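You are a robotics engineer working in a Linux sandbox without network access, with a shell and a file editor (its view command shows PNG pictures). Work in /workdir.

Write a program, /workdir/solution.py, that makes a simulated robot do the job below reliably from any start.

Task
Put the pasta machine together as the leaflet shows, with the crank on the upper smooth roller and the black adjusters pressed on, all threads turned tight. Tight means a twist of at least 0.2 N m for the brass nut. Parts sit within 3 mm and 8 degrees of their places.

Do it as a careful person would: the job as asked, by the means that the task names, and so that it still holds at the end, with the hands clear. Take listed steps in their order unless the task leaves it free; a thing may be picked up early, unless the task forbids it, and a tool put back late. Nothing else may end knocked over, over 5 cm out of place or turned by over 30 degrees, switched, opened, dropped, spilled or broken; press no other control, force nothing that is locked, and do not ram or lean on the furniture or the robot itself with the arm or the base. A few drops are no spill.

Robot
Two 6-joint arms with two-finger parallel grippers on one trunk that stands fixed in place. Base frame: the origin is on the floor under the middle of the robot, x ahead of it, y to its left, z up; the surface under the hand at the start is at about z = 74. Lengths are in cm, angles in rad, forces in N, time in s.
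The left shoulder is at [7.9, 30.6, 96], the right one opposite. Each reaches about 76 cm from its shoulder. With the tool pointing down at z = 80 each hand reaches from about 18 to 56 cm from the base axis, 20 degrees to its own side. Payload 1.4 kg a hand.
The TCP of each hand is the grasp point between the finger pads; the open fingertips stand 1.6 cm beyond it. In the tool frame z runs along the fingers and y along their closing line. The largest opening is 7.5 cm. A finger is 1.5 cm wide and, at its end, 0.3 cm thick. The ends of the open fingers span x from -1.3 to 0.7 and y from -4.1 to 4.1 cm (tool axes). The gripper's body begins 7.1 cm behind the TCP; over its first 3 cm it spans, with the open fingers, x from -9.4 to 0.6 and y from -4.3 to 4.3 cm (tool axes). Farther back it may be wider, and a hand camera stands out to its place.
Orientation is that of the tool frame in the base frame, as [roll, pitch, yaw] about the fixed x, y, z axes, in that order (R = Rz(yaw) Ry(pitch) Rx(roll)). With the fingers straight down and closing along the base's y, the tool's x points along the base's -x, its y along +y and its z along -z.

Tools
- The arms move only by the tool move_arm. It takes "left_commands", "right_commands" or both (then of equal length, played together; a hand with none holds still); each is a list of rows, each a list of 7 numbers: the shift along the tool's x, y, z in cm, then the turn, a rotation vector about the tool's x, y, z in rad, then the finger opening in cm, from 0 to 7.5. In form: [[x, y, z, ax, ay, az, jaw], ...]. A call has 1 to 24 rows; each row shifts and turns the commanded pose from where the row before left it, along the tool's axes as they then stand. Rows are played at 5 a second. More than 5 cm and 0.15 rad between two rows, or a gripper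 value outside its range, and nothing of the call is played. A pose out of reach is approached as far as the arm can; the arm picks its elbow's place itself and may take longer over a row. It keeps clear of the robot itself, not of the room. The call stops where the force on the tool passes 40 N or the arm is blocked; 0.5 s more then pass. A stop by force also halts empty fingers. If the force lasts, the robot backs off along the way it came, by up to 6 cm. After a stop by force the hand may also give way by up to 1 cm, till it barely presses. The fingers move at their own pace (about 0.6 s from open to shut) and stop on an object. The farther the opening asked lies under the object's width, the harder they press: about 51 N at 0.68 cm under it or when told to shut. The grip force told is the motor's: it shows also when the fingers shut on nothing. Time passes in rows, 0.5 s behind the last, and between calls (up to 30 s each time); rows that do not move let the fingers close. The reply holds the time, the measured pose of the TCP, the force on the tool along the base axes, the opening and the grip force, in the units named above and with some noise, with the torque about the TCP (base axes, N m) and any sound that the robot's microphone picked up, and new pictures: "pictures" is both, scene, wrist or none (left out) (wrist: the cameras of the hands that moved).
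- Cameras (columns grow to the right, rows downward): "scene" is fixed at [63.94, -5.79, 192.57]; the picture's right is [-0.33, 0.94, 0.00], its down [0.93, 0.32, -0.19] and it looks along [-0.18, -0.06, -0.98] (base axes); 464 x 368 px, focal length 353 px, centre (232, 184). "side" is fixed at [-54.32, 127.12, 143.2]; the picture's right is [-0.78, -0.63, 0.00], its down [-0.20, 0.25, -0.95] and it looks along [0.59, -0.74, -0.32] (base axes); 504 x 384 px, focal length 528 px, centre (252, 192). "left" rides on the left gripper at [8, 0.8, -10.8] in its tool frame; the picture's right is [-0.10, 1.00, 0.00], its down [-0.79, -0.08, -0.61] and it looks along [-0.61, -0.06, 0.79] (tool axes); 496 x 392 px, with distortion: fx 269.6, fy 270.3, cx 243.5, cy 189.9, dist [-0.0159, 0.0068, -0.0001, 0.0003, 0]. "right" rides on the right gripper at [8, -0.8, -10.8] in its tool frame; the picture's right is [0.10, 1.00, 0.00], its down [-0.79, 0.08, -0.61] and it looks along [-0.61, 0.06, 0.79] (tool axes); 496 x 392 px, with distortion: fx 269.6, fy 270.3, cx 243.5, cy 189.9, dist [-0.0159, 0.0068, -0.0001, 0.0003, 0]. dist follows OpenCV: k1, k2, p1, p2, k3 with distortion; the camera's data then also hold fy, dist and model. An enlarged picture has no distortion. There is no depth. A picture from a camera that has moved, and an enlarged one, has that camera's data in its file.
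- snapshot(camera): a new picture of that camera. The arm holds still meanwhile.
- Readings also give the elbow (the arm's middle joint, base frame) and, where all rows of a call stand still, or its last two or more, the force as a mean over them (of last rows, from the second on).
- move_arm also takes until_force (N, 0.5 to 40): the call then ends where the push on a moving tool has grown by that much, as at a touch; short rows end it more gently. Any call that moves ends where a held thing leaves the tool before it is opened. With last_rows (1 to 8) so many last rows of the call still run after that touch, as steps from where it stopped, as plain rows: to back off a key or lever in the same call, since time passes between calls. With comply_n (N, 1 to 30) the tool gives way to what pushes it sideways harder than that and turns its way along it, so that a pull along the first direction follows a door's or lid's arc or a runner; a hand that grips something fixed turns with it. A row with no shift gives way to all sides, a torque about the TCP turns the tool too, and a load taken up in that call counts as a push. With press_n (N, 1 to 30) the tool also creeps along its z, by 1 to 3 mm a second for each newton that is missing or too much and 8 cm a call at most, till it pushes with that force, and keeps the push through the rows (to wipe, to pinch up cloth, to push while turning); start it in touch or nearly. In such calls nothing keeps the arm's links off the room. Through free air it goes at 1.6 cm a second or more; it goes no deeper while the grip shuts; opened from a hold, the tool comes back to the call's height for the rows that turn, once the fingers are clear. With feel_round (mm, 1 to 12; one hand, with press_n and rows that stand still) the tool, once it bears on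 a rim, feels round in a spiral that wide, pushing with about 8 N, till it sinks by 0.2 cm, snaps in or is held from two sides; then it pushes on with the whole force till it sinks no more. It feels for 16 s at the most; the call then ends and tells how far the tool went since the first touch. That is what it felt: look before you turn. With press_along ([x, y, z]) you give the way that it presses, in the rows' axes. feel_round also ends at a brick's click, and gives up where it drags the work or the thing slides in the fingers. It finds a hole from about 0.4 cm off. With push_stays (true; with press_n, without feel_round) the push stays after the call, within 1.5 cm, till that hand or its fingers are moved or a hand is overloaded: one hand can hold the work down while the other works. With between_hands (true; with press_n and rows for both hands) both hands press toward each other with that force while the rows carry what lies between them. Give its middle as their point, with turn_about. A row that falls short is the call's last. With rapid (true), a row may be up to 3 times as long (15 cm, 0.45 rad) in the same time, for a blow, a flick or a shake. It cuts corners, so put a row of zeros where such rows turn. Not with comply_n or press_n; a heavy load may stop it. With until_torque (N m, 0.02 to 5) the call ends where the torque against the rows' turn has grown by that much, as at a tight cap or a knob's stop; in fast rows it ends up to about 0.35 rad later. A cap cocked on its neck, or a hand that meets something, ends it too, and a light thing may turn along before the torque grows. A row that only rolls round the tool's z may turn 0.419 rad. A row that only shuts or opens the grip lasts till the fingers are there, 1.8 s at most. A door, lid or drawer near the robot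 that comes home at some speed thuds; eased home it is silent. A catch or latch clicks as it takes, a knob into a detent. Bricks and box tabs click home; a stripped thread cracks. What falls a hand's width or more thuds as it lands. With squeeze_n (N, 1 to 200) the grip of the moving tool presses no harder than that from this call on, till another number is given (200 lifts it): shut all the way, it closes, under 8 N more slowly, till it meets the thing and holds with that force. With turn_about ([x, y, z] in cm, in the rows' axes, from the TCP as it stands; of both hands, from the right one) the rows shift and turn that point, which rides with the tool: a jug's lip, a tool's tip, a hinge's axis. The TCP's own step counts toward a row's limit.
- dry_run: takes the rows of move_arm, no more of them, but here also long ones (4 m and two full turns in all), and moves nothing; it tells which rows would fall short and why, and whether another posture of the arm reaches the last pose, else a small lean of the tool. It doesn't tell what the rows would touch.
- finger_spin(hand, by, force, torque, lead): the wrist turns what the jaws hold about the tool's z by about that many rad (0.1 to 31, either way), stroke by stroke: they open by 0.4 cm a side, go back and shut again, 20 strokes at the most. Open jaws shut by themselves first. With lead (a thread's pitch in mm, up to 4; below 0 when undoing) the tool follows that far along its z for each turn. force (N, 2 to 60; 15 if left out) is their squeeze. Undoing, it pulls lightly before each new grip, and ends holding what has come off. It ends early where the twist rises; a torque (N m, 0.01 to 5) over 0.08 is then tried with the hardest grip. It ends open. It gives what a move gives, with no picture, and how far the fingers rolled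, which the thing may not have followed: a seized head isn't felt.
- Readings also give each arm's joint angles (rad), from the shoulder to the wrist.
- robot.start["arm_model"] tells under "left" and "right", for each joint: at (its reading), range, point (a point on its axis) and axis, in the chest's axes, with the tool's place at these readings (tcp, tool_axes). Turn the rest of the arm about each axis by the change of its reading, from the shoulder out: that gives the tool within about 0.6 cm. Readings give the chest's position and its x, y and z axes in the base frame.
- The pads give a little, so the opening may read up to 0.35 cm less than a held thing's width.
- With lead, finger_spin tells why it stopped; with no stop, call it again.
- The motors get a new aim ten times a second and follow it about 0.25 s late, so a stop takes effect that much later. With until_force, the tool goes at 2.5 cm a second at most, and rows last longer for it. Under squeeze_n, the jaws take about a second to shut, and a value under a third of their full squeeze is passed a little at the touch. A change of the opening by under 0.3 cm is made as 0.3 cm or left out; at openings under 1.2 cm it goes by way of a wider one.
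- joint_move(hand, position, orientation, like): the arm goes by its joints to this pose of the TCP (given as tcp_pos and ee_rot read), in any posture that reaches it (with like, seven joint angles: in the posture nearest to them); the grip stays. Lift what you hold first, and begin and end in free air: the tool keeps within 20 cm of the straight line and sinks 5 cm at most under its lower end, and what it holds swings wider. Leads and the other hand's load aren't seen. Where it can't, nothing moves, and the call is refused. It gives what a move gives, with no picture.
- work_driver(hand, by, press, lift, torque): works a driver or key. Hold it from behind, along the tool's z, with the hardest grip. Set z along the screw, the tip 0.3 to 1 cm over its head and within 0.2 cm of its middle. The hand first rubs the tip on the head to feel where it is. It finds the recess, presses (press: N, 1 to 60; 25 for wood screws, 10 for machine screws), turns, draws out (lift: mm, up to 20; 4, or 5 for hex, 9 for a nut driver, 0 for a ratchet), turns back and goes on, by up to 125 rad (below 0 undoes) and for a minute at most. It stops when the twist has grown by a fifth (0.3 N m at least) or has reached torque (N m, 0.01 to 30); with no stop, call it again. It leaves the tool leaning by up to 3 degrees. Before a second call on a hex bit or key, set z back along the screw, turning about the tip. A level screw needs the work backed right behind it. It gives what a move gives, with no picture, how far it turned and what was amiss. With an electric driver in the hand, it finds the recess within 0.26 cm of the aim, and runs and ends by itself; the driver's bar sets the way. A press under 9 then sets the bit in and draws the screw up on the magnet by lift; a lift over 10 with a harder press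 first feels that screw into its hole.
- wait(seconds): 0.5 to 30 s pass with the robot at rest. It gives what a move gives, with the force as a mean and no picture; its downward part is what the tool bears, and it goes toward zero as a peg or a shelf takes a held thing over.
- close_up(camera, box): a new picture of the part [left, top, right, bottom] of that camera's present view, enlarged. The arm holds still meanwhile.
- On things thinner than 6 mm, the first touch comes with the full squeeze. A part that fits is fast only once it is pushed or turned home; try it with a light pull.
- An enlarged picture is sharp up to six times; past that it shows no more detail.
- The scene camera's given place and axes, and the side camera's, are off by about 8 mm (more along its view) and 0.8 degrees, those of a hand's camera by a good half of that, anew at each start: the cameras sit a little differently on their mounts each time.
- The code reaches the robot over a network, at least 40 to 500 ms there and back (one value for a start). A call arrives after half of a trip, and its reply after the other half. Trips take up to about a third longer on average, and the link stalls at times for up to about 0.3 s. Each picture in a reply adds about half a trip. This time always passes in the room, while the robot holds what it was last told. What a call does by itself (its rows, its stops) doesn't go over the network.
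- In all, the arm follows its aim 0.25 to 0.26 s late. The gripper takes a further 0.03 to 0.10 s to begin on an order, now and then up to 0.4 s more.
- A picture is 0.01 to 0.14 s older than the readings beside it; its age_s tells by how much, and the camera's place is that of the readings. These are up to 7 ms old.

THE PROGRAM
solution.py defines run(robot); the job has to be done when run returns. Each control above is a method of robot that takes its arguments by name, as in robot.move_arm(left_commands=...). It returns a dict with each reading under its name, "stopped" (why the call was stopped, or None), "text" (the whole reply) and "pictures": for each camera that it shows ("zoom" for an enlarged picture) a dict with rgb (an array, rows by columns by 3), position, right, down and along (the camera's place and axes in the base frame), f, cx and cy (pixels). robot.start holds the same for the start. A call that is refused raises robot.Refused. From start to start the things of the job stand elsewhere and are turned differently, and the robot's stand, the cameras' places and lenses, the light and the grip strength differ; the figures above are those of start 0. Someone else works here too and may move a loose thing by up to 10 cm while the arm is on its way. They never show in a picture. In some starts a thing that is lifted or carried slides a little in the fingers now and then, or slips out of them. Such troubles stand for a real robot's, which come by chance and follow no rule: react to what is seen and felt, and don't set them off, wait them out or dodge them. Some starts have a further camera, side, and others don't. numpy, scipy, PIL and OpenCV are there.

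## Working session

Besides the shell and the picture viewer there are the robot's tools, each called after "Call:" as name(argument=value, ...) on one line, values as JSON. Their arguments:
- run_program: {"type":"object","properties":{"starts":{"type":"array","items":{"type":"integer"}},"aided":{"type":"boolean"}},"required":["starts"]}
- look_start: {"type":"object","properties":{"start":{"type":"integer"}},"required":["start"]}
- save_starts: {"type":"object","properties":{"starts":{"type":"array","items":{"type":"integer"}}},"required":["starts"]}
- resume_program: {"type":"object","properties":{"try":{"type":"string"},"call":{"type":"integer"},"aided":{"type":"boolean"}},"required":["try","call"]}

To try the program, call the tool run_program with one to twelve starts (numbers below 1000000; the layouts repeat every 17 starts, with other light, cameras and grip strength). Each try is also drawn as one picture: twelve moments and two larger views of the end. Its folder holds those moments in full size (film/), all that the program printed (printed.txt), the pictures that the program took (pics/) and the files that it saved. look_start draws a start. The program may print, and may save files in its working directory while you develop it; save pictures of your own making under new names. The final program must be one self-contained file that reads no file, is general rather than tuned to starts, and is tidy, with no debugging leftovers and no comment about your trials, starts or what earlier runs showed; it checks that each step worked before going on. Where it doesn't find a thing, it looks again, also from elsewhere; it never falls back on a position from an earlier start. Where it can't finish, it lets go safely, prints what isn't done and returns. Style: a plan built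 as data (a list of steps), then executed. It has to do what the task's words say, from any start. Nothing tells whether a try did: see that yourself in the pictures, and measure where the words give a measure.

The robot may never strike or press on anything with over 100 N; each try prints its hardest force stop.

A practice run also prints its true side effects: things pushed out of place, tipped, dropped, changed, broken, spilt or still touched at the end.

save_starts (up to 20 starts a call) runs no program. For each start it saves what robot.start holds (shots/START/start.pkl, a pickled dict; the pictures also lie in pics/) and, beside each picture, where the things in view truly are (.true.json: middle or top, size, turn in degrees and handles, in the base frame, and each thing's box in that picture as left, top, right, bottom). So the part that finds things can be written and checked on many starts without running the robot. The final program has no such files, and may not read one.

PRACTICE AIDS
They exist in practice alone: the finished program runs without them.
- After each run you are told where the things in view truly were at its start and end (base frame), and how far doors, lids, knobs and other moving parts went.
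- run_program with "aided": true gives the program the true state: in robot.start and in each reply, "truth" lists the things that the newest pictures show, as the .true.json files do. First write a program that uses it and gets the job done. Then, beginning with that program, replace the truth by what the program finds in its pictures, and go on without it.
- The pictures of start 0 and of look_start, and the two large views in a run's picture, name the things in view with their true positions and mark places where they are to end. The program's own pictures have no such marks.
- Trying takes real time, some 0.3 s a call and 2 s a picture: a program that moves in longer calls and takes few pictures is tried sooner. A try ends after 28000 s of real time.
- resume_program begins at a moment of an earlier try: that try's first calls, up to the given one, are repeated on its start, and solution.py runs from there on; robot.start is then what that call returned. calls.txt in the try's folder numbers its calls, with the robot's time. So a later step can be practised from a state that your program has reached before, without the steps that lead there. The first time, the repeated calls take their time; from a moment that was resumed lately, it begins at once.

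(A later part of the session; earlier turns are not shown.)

```bash
cd /workdir; ls; wc -l src/* dev/*.py; cat src/a_geom.py src/b_kin.py src/c_shape.py
```

```text
dev
pics
runs
shots
solution.py
src
start0
   79 src/a_geom.py
   86 src/b_kin.py
  164 src/c_shape.py
  111 src/d_parts.py
  263 src/e_view.py
  144 src/f_find.py
   33 src/g_kinds.py
  104 src/h_calib.py
  223 src/i_arm.py
  241 src/j_world.py
  156 src/k_motion.py
    5 dev/build.py
   92 dev/lib.py
   12 dev/mont.py
   41 dev/rig.py
    9 dev/t_show.py
   23 dev/t_survey.py
   31 dev/trace.py
 1817 total
"""Assembles the pasta machine with two arms, guided by the scene camera and the hand cameras."""
import copy
import math
import time

import cv2
import numpy as np
from scipy import ndimage
from scipy.spatial.transform import Rotation

# ---------------------------------------------------------------- poses (4x4 matrices, cm)

HANDS = ("left", "right")
EX, EY, EZ = np.eye(3)
DEG = math.pi / 180


def unit(v):
    v = np.asarray(v, float)
    return v / (np.linalg.norm(v, axis=-1, keepdims=True) + 1e-12)


def rot(vector):
    return cv2.Rodrigues(np.array(vector, float))[0]


def rotvec(R):
    return Rotation.from_matrix(R[:3, :3]).as_rotvec()


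def pose(p=(0, 0, 0), R=None):
    T = np.eye(4)
    T[:3, 3] = p
    if R is not None:
        T[:3, :3] = R
    return T


def turn(axis, angle):
    return pose(R=rot(np.asarray(axis, float) * angle))


def shift(x=0.0, y=0.0, z=0.0):
    return pose((x, y, z))


def inv(T):
    return pose(-T[:3, :3].T @ T[:3, 3], T[:3, :3].T)


def apply(T, points):
    return np.asarray(points, float) @ T[:3, :3].T + T[:3, 3]


def moved(T, by):
    return pose(T[:3, 3] + by, T[:3, :3])


def gap(A, B):
    """Distance and angle between two poses."""
    cos = (np.trace(A[:3, :3].T @ B[:3, :3]) - 1) / 2
    return float(np.linalg.norm(A[:3, 3] - B[:3, 3])), math.acos(min(1.0, max(-1.0, cos)))


def between(A, B, s):
    return pose(A[:3, 3] + s * (B[:3, 3] - A[:3, 3]), A[:3, :3] @ rot(s * rotvec(A[:3, :3].T @ B[:3, :3])))


def heading(T, axis=0):
    return math.atan2(T[1, axis], T[0, axis])


def wrap(angle):
    return (angle + math.pi) % (2 * math.pi) - math.pi


def tool_pose(p, yaw=0.0, pitch=0.0, roll=0.0):
    """Fingers down, camera on the near side; pitch tips the fingers forward, roll tips them sideways."""
    return pose(p, rot(EZ * yaw) @ rot(EX * roll) @ rot(-EY * pitch) @ np.diag([-1.0, 1.0, -1.0]))
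# ---------------------------------------------------------------- arm kinematics

class Kinematics:
    """Closed-form model of one arm: swivel, shoulder, elbow, wrist pitch, wrist roll, tool spin."""

    UPPER, FORE, FORE_BEND = 26.4, math.hypot(24.5, 6.0), math.atan2(24.5, 6.0)
    OUTSET, NECK, REACH, CRANK = 2.0, 7.4, 16.63, 4.4
    HOME = np.diag([-1.0, 1.0, -1.0])

    def __init__(self, start, hand):
        model = start["arm_model"][hand]
        chest = np.array(start["chest position"], float)
        self.root = np.array([model["point"][0][0], model["point"][0][1], model["point"][1][2]]) + chest
        self.side = -1.0 if hand == "left" else 1.0
        self.limits = np.array([model["range"][i] for i in (0, 1, 3, 4, 5, 6)])

    def solve(self, T):
        """Joint angles (n, 6), the margin to the nearest limit in rad, and elbow and wrist points."""
        T = np.asarray(T).reshape(-1, 4, 4)
        R = T[:, :3, :3]
        centre = T[:, :3, 3] - self.REACH * R[:, :, 2] - self.CRANK * R[:, :, 0] - self.root
        swivel = np.arctan2(centre[:, 1], centre[:, 0])
        c, s = np.cos(swivel)[:, None], np.sin(swivel)[:, None]
        B = R @ self.HOME
        M0, M1, M2 = c * B[:, 0] + s * B[:, 1], c * B[:, 1] - s * B[:, 0], B[:, 2]
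        pitch = np.arctan2(M0[:, 2], M2[:, 2])
        roll = -np.arcsin(np.clip(M1[:, 2], -1, 1))
        spin = np.arctan2(M1[:, 0], M1[:, 1])
        r = np.hypot(centre[:, 0], centre[:, 1]) - self.OUTSET + self.NECK * np.sin(pitch)
        z = centre[:, 2] + self.NECK * np.cos(pitch)
        span = np.hypot(r, z)
        cos = (span ** 2 - self.UPPER ** 2 - self.FORE ** 2) / (2 * self.UPPER * self.FORE)
        bend = np.arccos(np.clip(cos, -1, 1))
        shoulder = np.arctan2(r, z) - np.arctan2(self.FORE * np.sin(bend), self.UPPER + self.FORE * np.cos(bend))
        elbow = bend - self.FORE_BEND + math.pi / 2
        q = np.stack([self.side * swivel, shoulder, elbow, pitch - shoulder - elbow + math.pi,
                      math.pi / 2 - self.side * roll, -self.side * spin], 1)
        margin = np.minimum(q - self.limits[:, 0], self.limits[:, 1] - q).min(1)
        margin = np.minimum(margin, np.where(cos < 1, bend - 0.25, -0.25 - (span - self.UPPER - self.FORE) / 10))
        out = np.concatenate([c, s, 0 * c], 1)
        joint = lambda radius, height: self.root + (radius[:, None] + self.OUTSET) * out + height[:, None] * EZ
        points = np.stack([joint(self.UPPER * np.sin(shoulder), self.UPPER * np.cos(shoulder)), joint(r, z),
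                           centre + self.root], 1)
        return q, margin, points

    def margin(self, T):
        return self.solve(T)[1]

    def chain(self, q):
        """The tool's pose, and a point on each joint's axis and the axis."""
        pitch = q[1] + q[2] + q[3] - math.pi
        fore = q[1] + q[2] - math.pi / 2 + self.FORE_BEND
        swivel = rot(EZ * self.side * q[0])
        out, across = swivel[:, 0], swivel[:, 1]
        shoulder = self.root + self.OUTSET * out
        elbow = shoulder + self.UPPER * (math.sin(q[1]) * out + math.cos(q[1]) * EZ)
        wrist = elbow + self.FORE * (math.sin(fore) * out + math.cos(fore) * EZ)
        neck = swivel @ rot(EY * pitch)
        centre = wrist - self.NECK * neck[:, 2]
        R = neck @ rot(EX * self.side * (math.pi / 2 - q[4])) @ rot(-EZ * self.side * q[5]) @ self.HOME
        axes = np.array([self.side * EZ, across, across, across, -self.side * neck[:, 0], self.side * R[:, 2]])
        T = pose(centre + self.REACH * R[:, 2] + self.CRANK * R[:, 0], R)
        return T, np.array([self.root, shoulder, elbow, wrist, centre, centre]), axes

    def forward(self, q):
        return self.chain(q)[0]

    def jacobian(self, q, point):
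        """Shift of a point that rides on the tool, and the turn, per rad of each joint (6 x 6)."""
        _, origins, axes = self.chain(q)
        return np.vstack([np.cross(axes, point - origins).T, axes.T])

    def holding_torque(self, q):
        """What the motors give to carry the arm's own weight, in N m."""
        T, origins, axes = self.chain(q)
        masses = ((1, 1.2, (origins[1] + origins[2]) / 2), (2, 0.85, (origins[2] + origins[3]) / 2), (3, 0.45, origins[3]),
                  (4, 0.4, origins[4]), (5, 0.7, apply(T, (-self.CRANK, 0, -10))))
        return sum((np.arange(6) <= link) * np.cross(axes, at - origins)[:, 2] * mass * 0.0981 for link, mass, at in masses)


def read_pose(reply, hand):
    return pose(reply[hand + "_tcp_pos"], Rotation.from_euler("xyz", reply[hand + "_ee_rot"]).as_matrix())


def read_joints(reply, hand):
    return np.array(reply[hand + "_joint angles"], float)[[0, 1, 3, 4, 5, 6]]
# ---------------------------------------------------------------- shapes: solids and the edges a camera sees

TABLE, STEEL, WHITE, BLACK, BRASS, RED, WOOD = range(7)
AXIS_FRAME = [np.roll(np.eye(3), -(k + 1), axis=1) for k in range(3)]


class Shape:
    """A rigid body as boxes and cylinders (for hiding and clearance) and sampled edges (for matching)."""

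    def __init__(self, spacing=0.2):
        self.spacing = spacing
        self.solid_list, self.edge_list, self.cones, self.spot_list = [], [], [], []

    def tint(self, paint, x=0.0, y=0.0, z=0.0):
        """A grid of points at which pictures show this paint."""
        grid = np.stack(np.meshgrid(x, y, z, paint), -1).reshape(-1, 4)
        self.spot_list.append(grid.astype(float))
        return self

    def block(self, x, y, z):
        low, high = np.array([x, y, z], float).T
        self.solid_list.append((pose((low + high) / 2), np.abs(high - low) / 2, False))
        return self

    def line(self, a, b, n1, n2, count=None, soft=False):
        """An edge between faces with these normals; a soft (rounded) one shows only against the background."""
        a, b = np.array(a, float), np.array(b, float)
        count = count or max(1, round(np.linalg.norm(b - a) / self.spacing))
        s = (np.arange(count)[:, None] + 0.5) / count
        rest = np.tile(np.concatenate([unit(b - a), unit(n1), unit(n2), [soft]]), (count, 1))
        self.edge_list.append(np.hstack([a + s * (b - a), rest]))
        return self

    def prism(self, axis, outline, low, high, caps=(True, True), sides=True, soft=False):
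        """Edges of a counter-clockwise outline drawn out along an axis."""
        F = AXIS_FRAME[axis]
        points = np.array(outline, float)
        after = np.roll(points, -1, 0)
        normals = [F @ (d[1], -d[0], 0) for d in unit(after - points)]
        for i, (a, b) in enumerate(zip(points, after)):
            for level, sign, shown in zip((low, high), (-1, 1), caps):
                if shown:
                    self.line(F @ (*a, level), F @ (*b, level), normals[i], sign * F[:, 2], soft=soft)
            if sides:
                self.line(F @ (*a, low), F @ (*a, high), normals[i - 1], normals[i], soft=soft)
        return self

    def box(self, x, y, z, **which):
        self.prism(2, [(x[0], y[0]), (x[1], y[0]), (x[1], y[1]), (x[0], y[1])], *z, **which)
        return self.block(x, y, z)

    def circle(self, axis, centre, level, radius, n1=(0, 1), n2=(1, 0)):
        """A rim; the normals of its two faces are given as (radial, axial)."""
        F = AXIS_FRAME[axis]
        count = max(14, round(6 * radius / self.spacing))
        a = np.arange(count) * 2 * math.pi / count
        radial = np.outer(np.cos(a), F[:, 0]) + np.outer(np.sin(a), F[:, 1])
        faces = [unit(n[0] * radial + n[1] * F[:, 2]) for n in (n1, n2)]
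        self.edge_list.append(np.hstack([F @ (*centre, level) + radius * radial, np.cross(F[:, 2], radial), *faces,
                                         np.zeros((count, 1))]))
        return self

    def rod(self, axis, centre, low, high, radius, rims=(True, True), outline=True, bevel=0.0):
        F = AXIS_FRAME[axis]
        self.solid_list.append((pose(F @ (*centre, (low + high) / 2), F), np.array([radius, radius, (high - low) / 2]), True))
        if outline:
            self.cones.append((F @ (*centre, low + bevel), F @ (*centre, high - bevel), radius))
        for level, sign, shown in zip((low, high), (-1, 1), rims):
            if shown and bevel:
                self.circle(axis, centre, level, radius - bevel, (0, sign), (1, sign))
                self.circle(axis, centre, level - sign * bevel, radius, (1, sign), (1, 0))
            elif shown:
                self.circle(axis, centre, level, radius, (0, sign))
        return self

    def hole(self, axis, centre, level, radius, sign=1):
        return self.circle(axis, centre, level, radius, (0, sign), (0, sign))

    def finish(self):
        self.edges = np.vstack(self.edge_list) if self.edge_list else np.zeros((0, 13))
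        spots = np.vstack(self.spot_list or [np.zeros((0, 4))])
        self.spots, self.paints = spots[:, :3], spots[:, 3].astype(int)
        self.frames = np.array([s[0] for s in self.solid_list])
        self.halves = np.array([s[1] for s in self.solid_list])
        self.round = np.array([s[2] for s in self.solid_list])
        ring = np.arange(12) * math.pi / 6
        corners = np.array([(x, y, z) for x in (-1, 1) for y in (-1, 1) for z in (-1, 1)])
        barrel = np.array([(math.cos(a), math.sin(a), z) for a in ring for z in (-1, 1)])
        self.hulls = [apply(T, (barrel if is_round else corners) * half) for T, half, is_round in self.solid_list]
        self.corners = np.vstack(self.hulls)
        self.centre = (self.corners.min(0) + self.corners.max(0)) / 2
        self.radius = float(np.linalg.norm(self.corners - self.centre, axis=1).max())
        return self

    def contour(self, eye):
        """Points and directions of the edges that face an eye at this place (in the shape's own frame)."""
        sight = unit(eye - self.edges[:, :3])
        facing = np.stack([(sight * self.edges[:, k:k + 3]).sum(1) for k in (6, 9)])
        found = [self.edges[(facing.max(0) > 0.08) & ((facing.min(0) < 0.05) | (self.edges[:, 12] == 0)), :6]]
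        for a, b, radius in self.cones:
            along = unit(b - a)
            across = eye - a - along * ((eye - a) @ along)
            far = np.linalg.norm(across)
            if far > 1.5 * radius:
                count = max(2, round(np.linalg.norm(b - a) / self.spacing))
                axis = a + (np.arange(count)[:, None] + 0.5) / count * (b - a)
                cos = radius / far
                for sign in (-1, 1):
                    offset = radius * (cos * across + sign * math.sqrt(1 - cos * cos) * np.cross(along, across)) / far
                    found.append(np.hstack([axis + offset, np.tile(along, (count, 1))]))
        return np.vstack(found)


class Solids:
    """The solids of several placed shapes, for line-of-sight and distance questions."""

    def __init__(self, placed):
        placed = list(placed)
        self.frames = np.concatenate([T @ shape.frames for shape, T in placed] or [np.zeros((0, 4, 4))])
        self.halves = np.concatenate([shape.halves for shape, _ in placed] or [np.zeros((0, 3))])
        self.round = np.concatenate([shape.round for shape, _ in placed] or [np.zeros(0, bool)])
        self.size = np.linalg.norm(self.halves, axis=1)

    def hidden(self, eye, points, slack=0.12):
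        """Which of the points lie behind a solid as seen from the eye."""
        rays = points - eye
        length = np.linalg.norm(rays, axis=1)
        rays = rays / length[:, None]
        offset = self.frames[:, :3, 3] - eye
        depth = offset @ rays.T
        near = (offset ** 2).sum(1)[:, None] - depth ** 2 < self.size[:, None] ** 2
        solid, ray = np.nonzero(near & (depth - self.size[:, None] < length))
        R = self.frames[solid, :3, :3]
        o, d = np.einsum("nij,ni->nj", R, -offset[solid]), np.einsum("nij,ni->nj", R, rays[ray])
        half = np.maximum(self.halves[solid] - 0.03, 0.01)
        d[np.abs(d) < 1e-9] = 1e-9
        t1, t2 = (-half - o) / d, (half - o) / d
        enter, leave = np.minimum(t1, t2).max(1), np.maximum(t1, t2).min(1)
        a, b = (d[:, :2] ** 2).sum(1), (o[:, :2] * d[:, :2]).sum(1)
        root = b * b - a * ((o[:, :2] ** 2).sum(1) - half[:, 0] ** 2)
        is_round, spread = self.round[solid], np.sqrt(np.maximum(root, 0))
        enter = np.where(is_round, np.maximum(enter, (-b - spread) / a), enter)
        leave = np.where(is_round, np.minimum(leave, (-b + spread) / a), leave)
        out = np.zeros(len(points), bool)
        out[ray[(enter < leave) & (leave > 0) & (enter < length[ray] - slack)]] = True
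        return out

    def distance(self, points, within=4.0):
        """Signed distance from each point to the nearest solid, capped at `within`."""
        out = np.full(len(points), float(within))
        if not len(points):
            return out
        low, high = points.min(0) - within, points.max(0) + within
        extent = np.einsum("nij,nj->ni", np.abs(self.frames[:, :3, :3]), self.halves)
        first, last = self.frames[:, :3, 3] - extent, self.frames[:, :3, 3] + extent
        for k in np.flatnonzero((first < high).all(1) & (last > low).all(1)):
            q = np.abs((points - self.frames[k, :3, 3]) @ self.frames[k, :3, :3])
            if self.round[k]:
                q = np.stack([np.hypot(q[:, 0], q[:, 1]), q[:, 2]], 1) - self.halves[k, 1:]
            else:
                q = q - self.halves[k]
            outside = np.maximum(q, 0)
            out = np.minimum(out, np.sqrt(np.einsum("ij,ij->i", outside, outside)) + np.minimum(q.max(1), 0))
        return out
```

```bash
cd /workdir; cat src/d_parts.py src/e_view.py
```

```text
# ---------------------------------------------------------------- the parts of the kit

def base_shape(plate=1.2, ease=0.08, rod=8.3, rod_r=0.39, rod_top=13.2, gauge=1.03, ridge=1.82, half=0.24, length=6.0,
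               outer=-13.2, end_y=6.16, end_a=-13.46, end_b=-9.76, label_x=4.5, label_a=-7.14, label_b=-5.34):
    """Origin on the table midway between the rods; x toward the crank, y toward the smooth rollers."""
    s = Shape(0.3).box((-14 + ease, 10.4 - ease), (-7.5 + ease, 7.5 - ease), (ease, plate - ease), sides=False, soft=True)
    s.prism(2, [(-label_x, label_a), (label_x, label_a), (label_x, label_b), (-label_x, label_b)], plate, plate, (False, True), False)
    rails = [((outer - half, outer + half), (-length, length))]
    for side in (-1, 1):
        s.rod(2, (side * rod, 0), plate, rod_top, rod_r, (False, False)).hole(2, (side * rod, 0), rod_top, rod_r - 0.08)
        rails.append(((end_a, end_b), (side * end_y - half, side * end_y + half)))
        rails += [((side * rod + off - half, side * rod + off + half), (-length, length)) for off in (-gauge, gauge)]
    for x, y in rails:
        s.box(x, y, (plate, ridge), caps=(False, True), sides=False)
    return s.tint(STEEL, (-11.5, -6, -2, 2, 6), (-4, 0, 6.5), plate).finish()


def frame_shape(thick=0.7, wide=6.6, tall=9.6, slot=3.5, gapw=0.65, floor=3.7, pin=5.7, pin_r=0.3, pin_top=10.2, bore=0.44):
    """Origin at the middle of the lower edge; x across the plate."""
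    outline = [(-wide, 0), (wide, 0), (wide, tall)]
    for y in (slot, -slot):
        outline += [(y + gapw, tall), (y + gapw, floor), (y - gapw, floor), (y - gapw, tall)]
    s = Shape(0.2).prism(0, outline + [(-wide, tall)], -thick, thick).hole(2, (0, 0), tall, bore)
    s.block((-thick, thick), (-wide, wide), (0, floor)).block((-thick, thick), (gapw - slot, slot - gapw), (0, tall))
    for side in (-1, 1):
        s.block((-thick, thick), (side * (slot + gapw), side * wide), (0, tall))
        s.rod(2, (0, side * pin), tall, pin_top, pin_r, (False, True))
    return s.tint(RED, 0, (-5, -1.8, 1.8, 5), (3, 6, 9)).finish()


def roller_shape(ribbed, body=7.5, radius=1.3, bevel=0.3, axle=0.6, tip=11.2, gear_a=-10.1, gear_b=-9.25, gear_r=1.3):
    """Origin at the middle of the drum; x toward the plain end."""
    s = Shape(0.2).rod(0, (0, 0), -body, body, radius, bevel=bevel)
    s.rod(0, (0, 0), body, tip, axle, (False, True), bevel=0.1).rod(0, (0, 0), gear_b, -body, axle, (False, False))
    s.tint(BRASS if ribbed else STEEL, (-6, -3.6, -1.2, 1.2, 3.6, 6), (-0.4, 0.4)).tint(STEEL, 10).tint(BLACK, -9.7, (-0.9, 0, 0.9))
    return s.rod(0, (0, 0), gear_a, gear_b, gear_r).finish()


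def block_shape(long=1.2, inner=0.75, waist=0.6, wide=0.95, tall=2.0, under=1.0, foot=0.75):
    """Origin under the middle; x across the frame that it straddles."""
    half = [(long, -wide), (long, wide), (inner, wide), (inner, waist)]
    half += [(-x, y) for x, y in half[:1:-1]]
    outline = half + [(-x, -y) for x, y in half]
    s = Shape(0.08).prism(2, outline, under, tall, (False, True), False)
    s.box((-foot, foot), (-waist, waist), (0, under), caps=(True, False)).block((-long, long), (-waist, waist), (under, tall))
    for side in (-1, 1):
        x = sorted((side * inner, side * long))
        s.box(x, (-wide, wide), (under, tall), caps=(False, False))
        s.line((side * long, -wide, under), (side * long, wide, under), side * EX, -EZ)
    return s.tint(WHITE, (-0.8, 0, 0.8), (-0.3, 0.3), 1.5).finish()


def bar_shape(wide=0.8, long=6.6, thick=1.2, pin=3.5, pin_r=0.3, pin_top=2.2, bore=0.44, eye=5.7, eye_r=0.34):
    """Origin under the middle hole; the adjuster's pin stands toward +y."""
    s = Shape(0.12).box((-wide, wide), (-long, long), (0, thick)).rod(2, (0, pin), thick, pin_top, pin_r, (False, True))
    for y, radius in ((-eye, eye_r), (0, bore), (eye, eye_r)):
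        s.hole(2, (0, y), thick, radius).hole(2, (0, y), 0, radius, -1)
    return s.tint(STEEL, (-0.3, 0.3), (-4.6, -3, -1.3, 1.3, 2.5, 4.6), 0.9).finish()


def nut_shape(neck=0.8, neck_r=0.8, radius=1.22, tall=1.9, bore=0.42):
    s = Shape(0.08).rod(2, (0, 0), 0, neck, neck_r, (True, False)).rod(2, (0, 0), neck, tall, radius)
    return s.hole(2, (0, 0), tall, bore).hole(2, (0, 0), 0, bore, -1).tint(BRASS, (-0.6, 0.6), (-0.6, 0.6), 1.5).finish()


def guard_shape(deep=1.6, wide=5.8, tall=9.0, wall=0.3, grip_a=-1.32, grip_b=-0.38, grip_y=2.5, top=10.8):
    """Origin under the middle; open toward +x."""
    s = Shape(0.2).prism(2, [(-deep, -wide), (deep, -wide), (deep, wide), (-deep, wide)], 0, tall, (False, True))
    s.line((-deep, -wide, 0), (-deep, wide, 0), -EX, -EX)
    s.block((-deep, wall - deep), (-wide, wide), (0, tall)).block((-deep, deep), (-wide, wide), (tall - wall, tall))
    for side in (-1, 1):
        s.block((-deep, deep), (side * (wide - wall), side * wide), (0, tall))
        s.line((-deep, side * wide, 0), (deep, side * wide, 0), side * EY, side * EY)
    return s.box((grip_a, grip_b), (-grip_y, grip_y), (tall, top)).tint(RED, -1.4, (-5, 0, 5), (2, 5)).tint(RED, (-1, 1), (-5, 0, 5), 8.8).finish()


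def adjuster_shape(stem=2.1, stem_r=0.75, radius=1.15, tall=3.5):
    """Origin at the mouth of the socket; z toward the knob."""
    s = Shape(0.08).rod(2, (0, 0), 0, stem, stem_r, (True, False)).rod(2, (0, 0), stem, tall, radius)
    return s.tint(BLACK, 0, 0, (0.4, 1.2)).tint(BLACK, (-0.5, 0.5), (-0.5, 0.5), 2.8).finish()


def crank_shape(hub=3.2, hub_r=1.0, bore=0.65, seam=2.1, arm=2.7, arm_w=0.6, throw=5.55, over=6.25, grip_r=1.0, end=8.0):
    """Origin at the mouth of the socket; x along the axle, the arm toward -z."""
    s = Shape(0.12).rod(0, (0, 0), 0, hub, hub_r).hole(0, (0, 0), 0, bore, -1).circle(0, (0, 0), seam, hub_r, (1, 0))
    s.box((arm, hub), (-arm_w, arm_w), (-over, -0.8))
    s.tint(STEEL, (0.6, 1.6, 2.6)).tint(STEEL, 2.95, 0, (-2, -4)).tint(WOOD, (4, 5.5, 7), 0, -throw)
    return s.rod(0, (0, -throw), hub, end, grip_r, bevel=0.2).finish()


def roller_rack_shape(inner=7.8, outer=9.2, long=11.2, floor=0.5, wall=2.0, lug=3.0, lug_a=0.7, lug_b=1.4):
    s = Shape(0.3).box((-inner, inner), (-long, long), (0, floor), caps=(False, True), sides=False)
    for x in ((-outer, -inner), (inner, outer)):
        s.box(x, (-long, long), (0, wall))
        for y in (-9.75, -3.25, 3.25, 9.75):
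            s.box(x, (y - lug_b, y - lug_a), (wall, lug), caps=(False, True)).box(x, (y + lug_a, y + lug_b), (wall, lug), caps=(False, True))
    return s.tint(WOOD, (-8.5, -4, 4, 8.5), (-6.5, 0, 6.5), 1).finish()


def frame_rack_shape(wide=6.5, long=6.2, floor=0.8, rib=1.6, rib_a=0.8, rib_b=1.3, rib_y=6.0):
    s = Shape(0.3).box((-wide, wide), (-long, long), (0, floor))
    for x in (-3.5, 3.5):
        for side in (-1, 1):
            s.box(sorted((x + side * rib_a, x + side * rib_b)), (-rib_y, rib_y), (floor, rib), caps=(False, True), sides=False)
    return s.tint(WOOD, (-5.7, -1, 1, 5.7), (-5, 0, 5), floor).finish()


def bar_rack_shape(wide=5.0, inner=3.6, outer=4.8, tall=1.2, web=0.8, web_top=0.6):
    s = Shape(0.2).box((-web, web), (-inner, inner), (0, web_top), caps=(False, True), sides=False)
    s.box((-wide, wide), (-outer, -inner), (0, tall)).box((-wide, wide), (inner, outer), (0, tall))
    return s.tint(WOOD, (-4, -2, 0, 2, 4), (-4.2, 4.2), 1).tint(WOOD, 0, (-2, 0, 2), 0.5).finish()
# ---------------------------------------------------------------- pictures and edge matching

def camera_pose(picture):
    axes = np.array([picture["right"], picture["down"], picture["along"]], float).T
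    return pose(picture["position"], Rotation.from_matrix(axes).as_matrix())


def nudge(T, step, centre=None):
    """The pose turned by step[3:] about a centre and shifted by step[:3], both along the outer axes."""
    centre = T[:3, 3] if centre is None else centre
    R = rot(step[3:])
    return pose(centre + R @ (T[:3, 3] - centre) + step[:3], R @ T[:3, :3])


def offset_of(T, reference, centre=None):
    """The step that nudges the reference into T."""
    centre = reference[:3, 3] if centre is None else centre
    return np.concatenate([apply(T @ inv(reference), centre) - centre, rotvec(T[:3, :3] @ reference[:3, :3].T)])


class View:
    """One picture as a pinhole image, with the camera's pose as it is believed to be."""

    BINS = 12

    def __init__(self, picture, T=None):
        self.rgb = np.ascontiguousarray(picture["rgb"][:, :, :3])
        self.f = np.array([picture["f"], picture.get("fy", picture["f"])], float)
        self.c = np.array([picture["cx"], picture["cy"]], float) - 0.5
        if np.any(picture.get("dist", 0)):
            K = np.array([[self.f[0], 0, self.c[0]], [0, self.f[1], self.c[1]], [0, 0, 1]])
            self.rgb = cv2.undistort(self.rgb, K, np.array(picture["dist"], float))
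        self.size = np.array(self.rgb.shape[1::-1])
        self.stated = camera_pose(picture)
        self.T = self.stated if T is None else T
        self.maps, self.paints = {}, None

    @property
    def tones(self):
        if "tones" not in self.maps:
            r, g, b = cv2.split(np.log(cv2.GaussianBlur(self.rgb.astype(np.float32), (0, 0), 0.8) + 14))
            self.maps["tones"] = cv2.merge([(r + g + b) / 3, 1.3 * (r - g), 0.7 * ((r + g) / 2 - b)])
        return self.maps["tones"]

    def crop(self, point, radius, most=math.inf):
        """The part of the picture round a point, shrunk to at most `most` pixels per cm."""
        scale, middle = self.scale(point), self.project(point)
        low = np.clip(np.round(middle - radius * scale), 0, self.size - 16).astype(int)
        high = np.clip(np.round(middle + radius * scale), low + 16, self.size).astype(int)
        part = copy.copy(self)
        part.size = np.maximum(np.round((high - low) * min(1.0, most / scale)), 8).astype(int)
        factor = part.size / (high - low)
        cut = lambda image: cv2.resize(image[low[1]:high[1], low[0]:high[0]], tuple(part.size), interpolation=cv2.INTER_AREA)
        part.rgb, part.maps = cut(self.rgb), {}
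        part.paints = None if self.paints is None else np.array([cut(layer) for layer in self.paints])
        part.f, part.c = self.f * factor, (self.c - low + 0.5) * factor - 0.5
        return part

    def project(self, points):
        local = (np.asarray(points, float) - self.T[:3, 3]) @ self.T[:3, :3]
        return local[..., :2] / np.maximum(local[..., 2:], 0.5) * self.f + self.c

    def inside(self, pixels, border=3):
        return ((pixels > border) & (pixels < self.size - 1 - border)).all(-1)

    def rays(self, pixels):
        flat = (np.asarray(pixels, float) - self.c) / self.f
        return np.concatenate([flat, np.ones_like(flat[..., :1])], -1) @ self.T[:3, :3].T

    def on_level(self, pixels, z):
        rays = self.rays(pixels)
        return self.T[:3, 3] + rays * ((z - self.T[2, 3]) / rays[..., 2:])

    def scale(self, point):
        """Pixels per cm at a point."""
        return self.f[0] / max(1.0, (point - self.T[:3, 3]) @ self.T[:3, 2])

    def mask(self, placed):
        out = np.zeros(self.size[::-1], np.uint8)
        for shape, T in placed:
            for hull in shape.hulls:
                pixels = np.clip(self.project(apply(T, hull)), -2000, 2000)
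                cv2.fillConvexPoly(out, cv2.convexHull(np.round(pixels * 8).astype(np.int32)), 1, cv2.LINE_8, 3)
        return out > 0

    def visible(self, shape, T, blockers, most=700):
        """Edge points of a shape (own frame) that this picture should show."""
        edges = shape.contour(apply(inv(T), self.T[:3, 3]))
        points = apply(T, edges[:, :3])
        pixels = self.project(points)
        run = np.linalg.norm(self.project(points + 0.1 * edges[:, 3:] @ T[:3, :3].T) - pixels, axis=1) * 10
        keep = self.inside(pixels) & ((points - self.T[:3, 3]) @ self.T[:3, 2] > 2)
        share = np.minimum(1, run * shape.spacing / 3.0) * keep
        share *= min(1.0, 1.6 * most / max(share.sum(), 1))
        keep = np.diff(np.floor(np.cumsum(share)), prepend=0) > 0
        edges, points = edges[keep], points[keep]
        return edges[~blockers.hidden(self.T[:3, 3], points)]

    def normals(self, points, directions):
        pixels = self.project(points)
        along = unit(self.project(points + 0.02 * directions) - pixels)
        return pixels, along[:, ::-1] * (-1, 1)

    def edge_profile(self, pixels, normals, reach):
        """Edge strength across each point at whole-pixel steps from -reach to reach."""
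        steps = np.arange(-reach - 1, reach + 2)
        along = normals[:, ::-1] * (1, -1)
        line = pixels[:, None] + steps[None, :, None] * normals[:, None]
        side = [cv2.remap(self.tones, (line + k * along[:, None]).astype(np.float32), None, cv2.INTER_LINEAR,
                          borderMode=cv2.BORDER_REPLICATE) for k in (-1.5, 0, 1.5)]
        mean = sum(side) / 3
        across = np.linalg.norm(mean[:, 2:] - mean[:, :-2], axis=2) / 2
        lengthwise = np.linalg.norm(side[2] - side[0], axis=2)[:, 1:-1] / 3
        return np.maximum(across - 0.8 * lengthwise, 0)

    def match(self, pixels, normals, reach):
        """For each point the offset to the likeliest edge across it, and how clear that edge is (0..1)."""
        strength = self.edge_profile(pixels, normals, reach + 1)
        before, here, after = strength[:, :-2], strength[:, 1:-1], strength[:, 2:]
        place = np.arange(-reach, reach + 1) + np.clip(0.5 * (before - after) / np.minimum(before - 2 * here + after, -1e-6), -0.5, 0.5)
        clear = np.maximum(here - 0.008, 0) * (here >= before) * (here > after)
        clear = clear / (clear + 0.035)
        best = np.argmax(clear * np.exp(-1.5 * (place / reach) ** 2), 1)
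        rows = np.arange(len(pixels))
        return place[rows, best], clear[rows, best]

    def response(self, blur):
        """Per edge direction, how near each pixel is to a clear edge of that direction."""
        if "raw" not in self.maps:
            gx, gy = (cv2.Sobel(self.tones, cv2.CV_32F, *d, ksize=3) / 8 for d in ((1, 0), (0, 1)))
            xx, yy, xy = (gx * gx).sum(2), (gy * gy).sum(2), (gx * gy).sum(2)
            angle = 0.5 * np.arctan2(2 * xy, xx - yy)
            size = np.sqrt(np.hypot(xx - yy, 2 * xy))
            size = np.maximum(size - 0.008, 0) * (size > 0.6 * cv2.dilate(size, np.ones((3, 3))))
            size = size / (size + 0.035)
            self.maps["raw"] = [(size * np.maximum(np.cos(2 * (angle - k * math.pi / self.BINS)), 0) ** 3).astype(np.float32)
                                for k in range(self.BINS)]
        if blur not in self.maps:
            disc = cv2.getStructuringElement(cv2.MORPH_ELLIPSE, (2 * blur - 1, 2 * blur - 1))
            self.maps[blur] = np.stack([cv2.GaussianBlur(cv2.dilate(m, disc), (0, 0), 0.5 * blur) for m in self.maps["raw"]])
        return self.maps[blur]

    def slide(self, pixels, normals, reach, blur):
        """Mean edge response of a point set for every shift within reach: the shifts and their scores."""
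        maps = self.response(blur)
        steps = np.arange(-(reach // blur), reach // blur + 1) * blur
        bins = np.round(np.arctan2(normals[:, 1], normals[:, 0]) * self.BINS / math.pi).astype(int) % self.BINS
        x, y = (np.clip(np.round(pixels[:, k]).astype(int)[:, None] + steps, 0, self.size[k] - 1) for k in (0, 1))
        score = maps[bins[:, None, None], y[:, :, None], x[:, None, :]].mean(0)
        return np.stack(np.meshgrid(steps, steps), -1).reshape(-1, 2), score.ravel()


class Unknown:
    """A pose to be estimated: its prior mean and information about a centre, and the present estimate."""

    def __init__(self, T, cov, centre=None):
        self.prior, self.T = T, T
        self.centre = T[:3, 3].copy() if centre is None else np.array(centre, float)
        self.cov = np.array(cov, float)
        self.info = np.linalg.inv(self.cov)

    @property
    def offset(self):
        return offset_of(self.T, self.prior, self.centre)

    @property
    def pivot(self):
        return apply(self.T @ inv(self.prior), self.centre)


def spread(shifts, turns, R=None):
    """Covariance from standard deviations in cm and degrees along the axes R."""
    cov = np.diag(np.concatenate([np.broadcast_to(shifts, 3), np.broadcast_to(turns, 3) * DEG]) ** 2)
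    if R is None:
        return cov
    axes = np.kron(np.eye(2), R[:3, :3])
    return axes @ cov @ axes.T


class Body:
    """A shape in a fit. Its pose is an Unknown (or fixed), possibly given relative to a carrier Unknown."""

    def __init__(self, shape, where, carrier=None, matched=True):
        self.shape, self.where, self.carrier, self.matched = shape, where, carrier, matched
        self.support, self.seen = 0.0, 0

    @property
    def T(self):
        own = self.where.T if isinstance(self.where, Unknown) else self.where
        return own if self.carrier is None else self.carrier.T @ own


def edge_rows(view, camera, body, edges, reach, columns):
    """Residuals (pixels), clearness and Jacobian of one body's edge points in one view."""
    T = body.T
    points = apply(T, edges[:, :3])
    pixels, normals = view.normals(points, edges[:, 3:] @ T[:3, :3].T)
    residual, clear = view.match(pixels, normals, reach)
    local = (points - view.T[:3, 3]) @ view.T[:3, :3]
    g = normals * view.f / local[:, 2:]
    g = np.hstack([g, -(g * local[:, :2]).sum(1, keepdims=True) / local[:, 2:]]) @ view.T[:3, :3].T
    J = np.zeros((len(points), 6 * len(columns)))

    def add(unknown, gradient, at):
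        if unknown in columns:
            k = 6 * columns.index(unknown)
            J[:, k:k + 6] += np.hstack([gradient, np.cross(at - unknown.pivot, gradient)])

    add(camera, -g, points)
    add(body.carrier, g, points)
    outer = np.eye(4) if body.carrier is None else body.carrier.T
    if isinstance(body.where, Unknown):
        add(body.where, g @ outer[:3, :3], apply(inv(outer), points))
    return residual, clear * view.inside(pixels, 1), J


def fit(views, bodies, reaches=(8, 5, 3, 3, 2)):
    """Moves the unknown poses till the bodies' edges lie on the pictures' edges.

    views holds (view, camera): camera is the Unknown that carries the view, or None for a known one."""
    columns = []
    for unknown in [c for _, c in views] + [b.where for b in bodies] + [b.carrier for b in bodies]:
        if isinstance(unknown, Unknown) and unknown not in columns:
            columns.append(unknown)
    mounts = [None if camera is None else inv(camera.T) @ view.T for view, camera in views]
    prior = np.zeros((6 * len(columns),) * 2)
    for k, unknown in enumerate(columns):
        prior[6 * k:6 * k + 6, 6 * k:6 * k + 6] = unknown.info
    H, pairs = prior, []
    for turn_number, reach in enumerate(reaches):
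        if turn_number % 2 == 0:
            blockers = Solids((b.shape, b.T) for b in bodies)
            pairs = [(v, c, b, v.visible(b.shape, b.T, blockers)) for v, c in views for b in bodies if b.matched]
            pairs = [p for p in pairs if len(p[3])]
        if not pairs:
            break
        rows = [edge_rows(v, c, b, e, reach, columns) for v, c, b, e in pairs]
        residual, clear, J = (np.concatenate(part) for part in zip(*rows))
        noise = np.concatenate([np.full(len(e), 1.5 + 0.06 * v.scale(apply(b.T, b.shape.centre))) for v, _, b, e in pairs])
        offsets = np.concatenate([unknown.offset for unknown in columns])
        step = np.zeros(len(offsets))
        for width in (1.0, 0.6, 0.4):
            weight = clear / (1 + ((residual - J @ step) / max(0.8, width * reach * 0.6)) ** 2) ** 2 / noise ** 2
            H = prior + J.T @ (J * weight[:, None])
            step = np.linalg.solve(H, J.T @ (weight * residual) - prior @ offsets)
        for k, unknown in enumerate(columns):
            unknown.T = nudge(unknown.T, step[6 * k:6 * k + 6], unknown.pivot)
        for (view, camera), mount in zip(views, mounts):
            if camera is not None:
                view.T = camera.T @ mount
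    cov = np.linalg.inv(H)
    for k, unknown in enumerate(columns):
        unknown.cov = cov[6 * k:6 * k + 6, 6 * k:6 * k + 6]
    for body in bodies:
        agree = []
        for view, camera, b, edges in pairs:
            if b is body:
                width = 1.0 + 0.025 * view.scale(apply(b.T, b.shape.centre))
                residual, clear, _ = edge_rows(view, camera, b, edges, math.ceil(1.5 * width), [])
                agree.append(np.minimum(1, 2 * clear) * np.exp(-0.5 * (residual / width) ** 2))
        body.seen = sum(map(len, agree))
        body.support = float(np.concatenate(agree).mean()) if agree else 0.0
    return columns, cov
```

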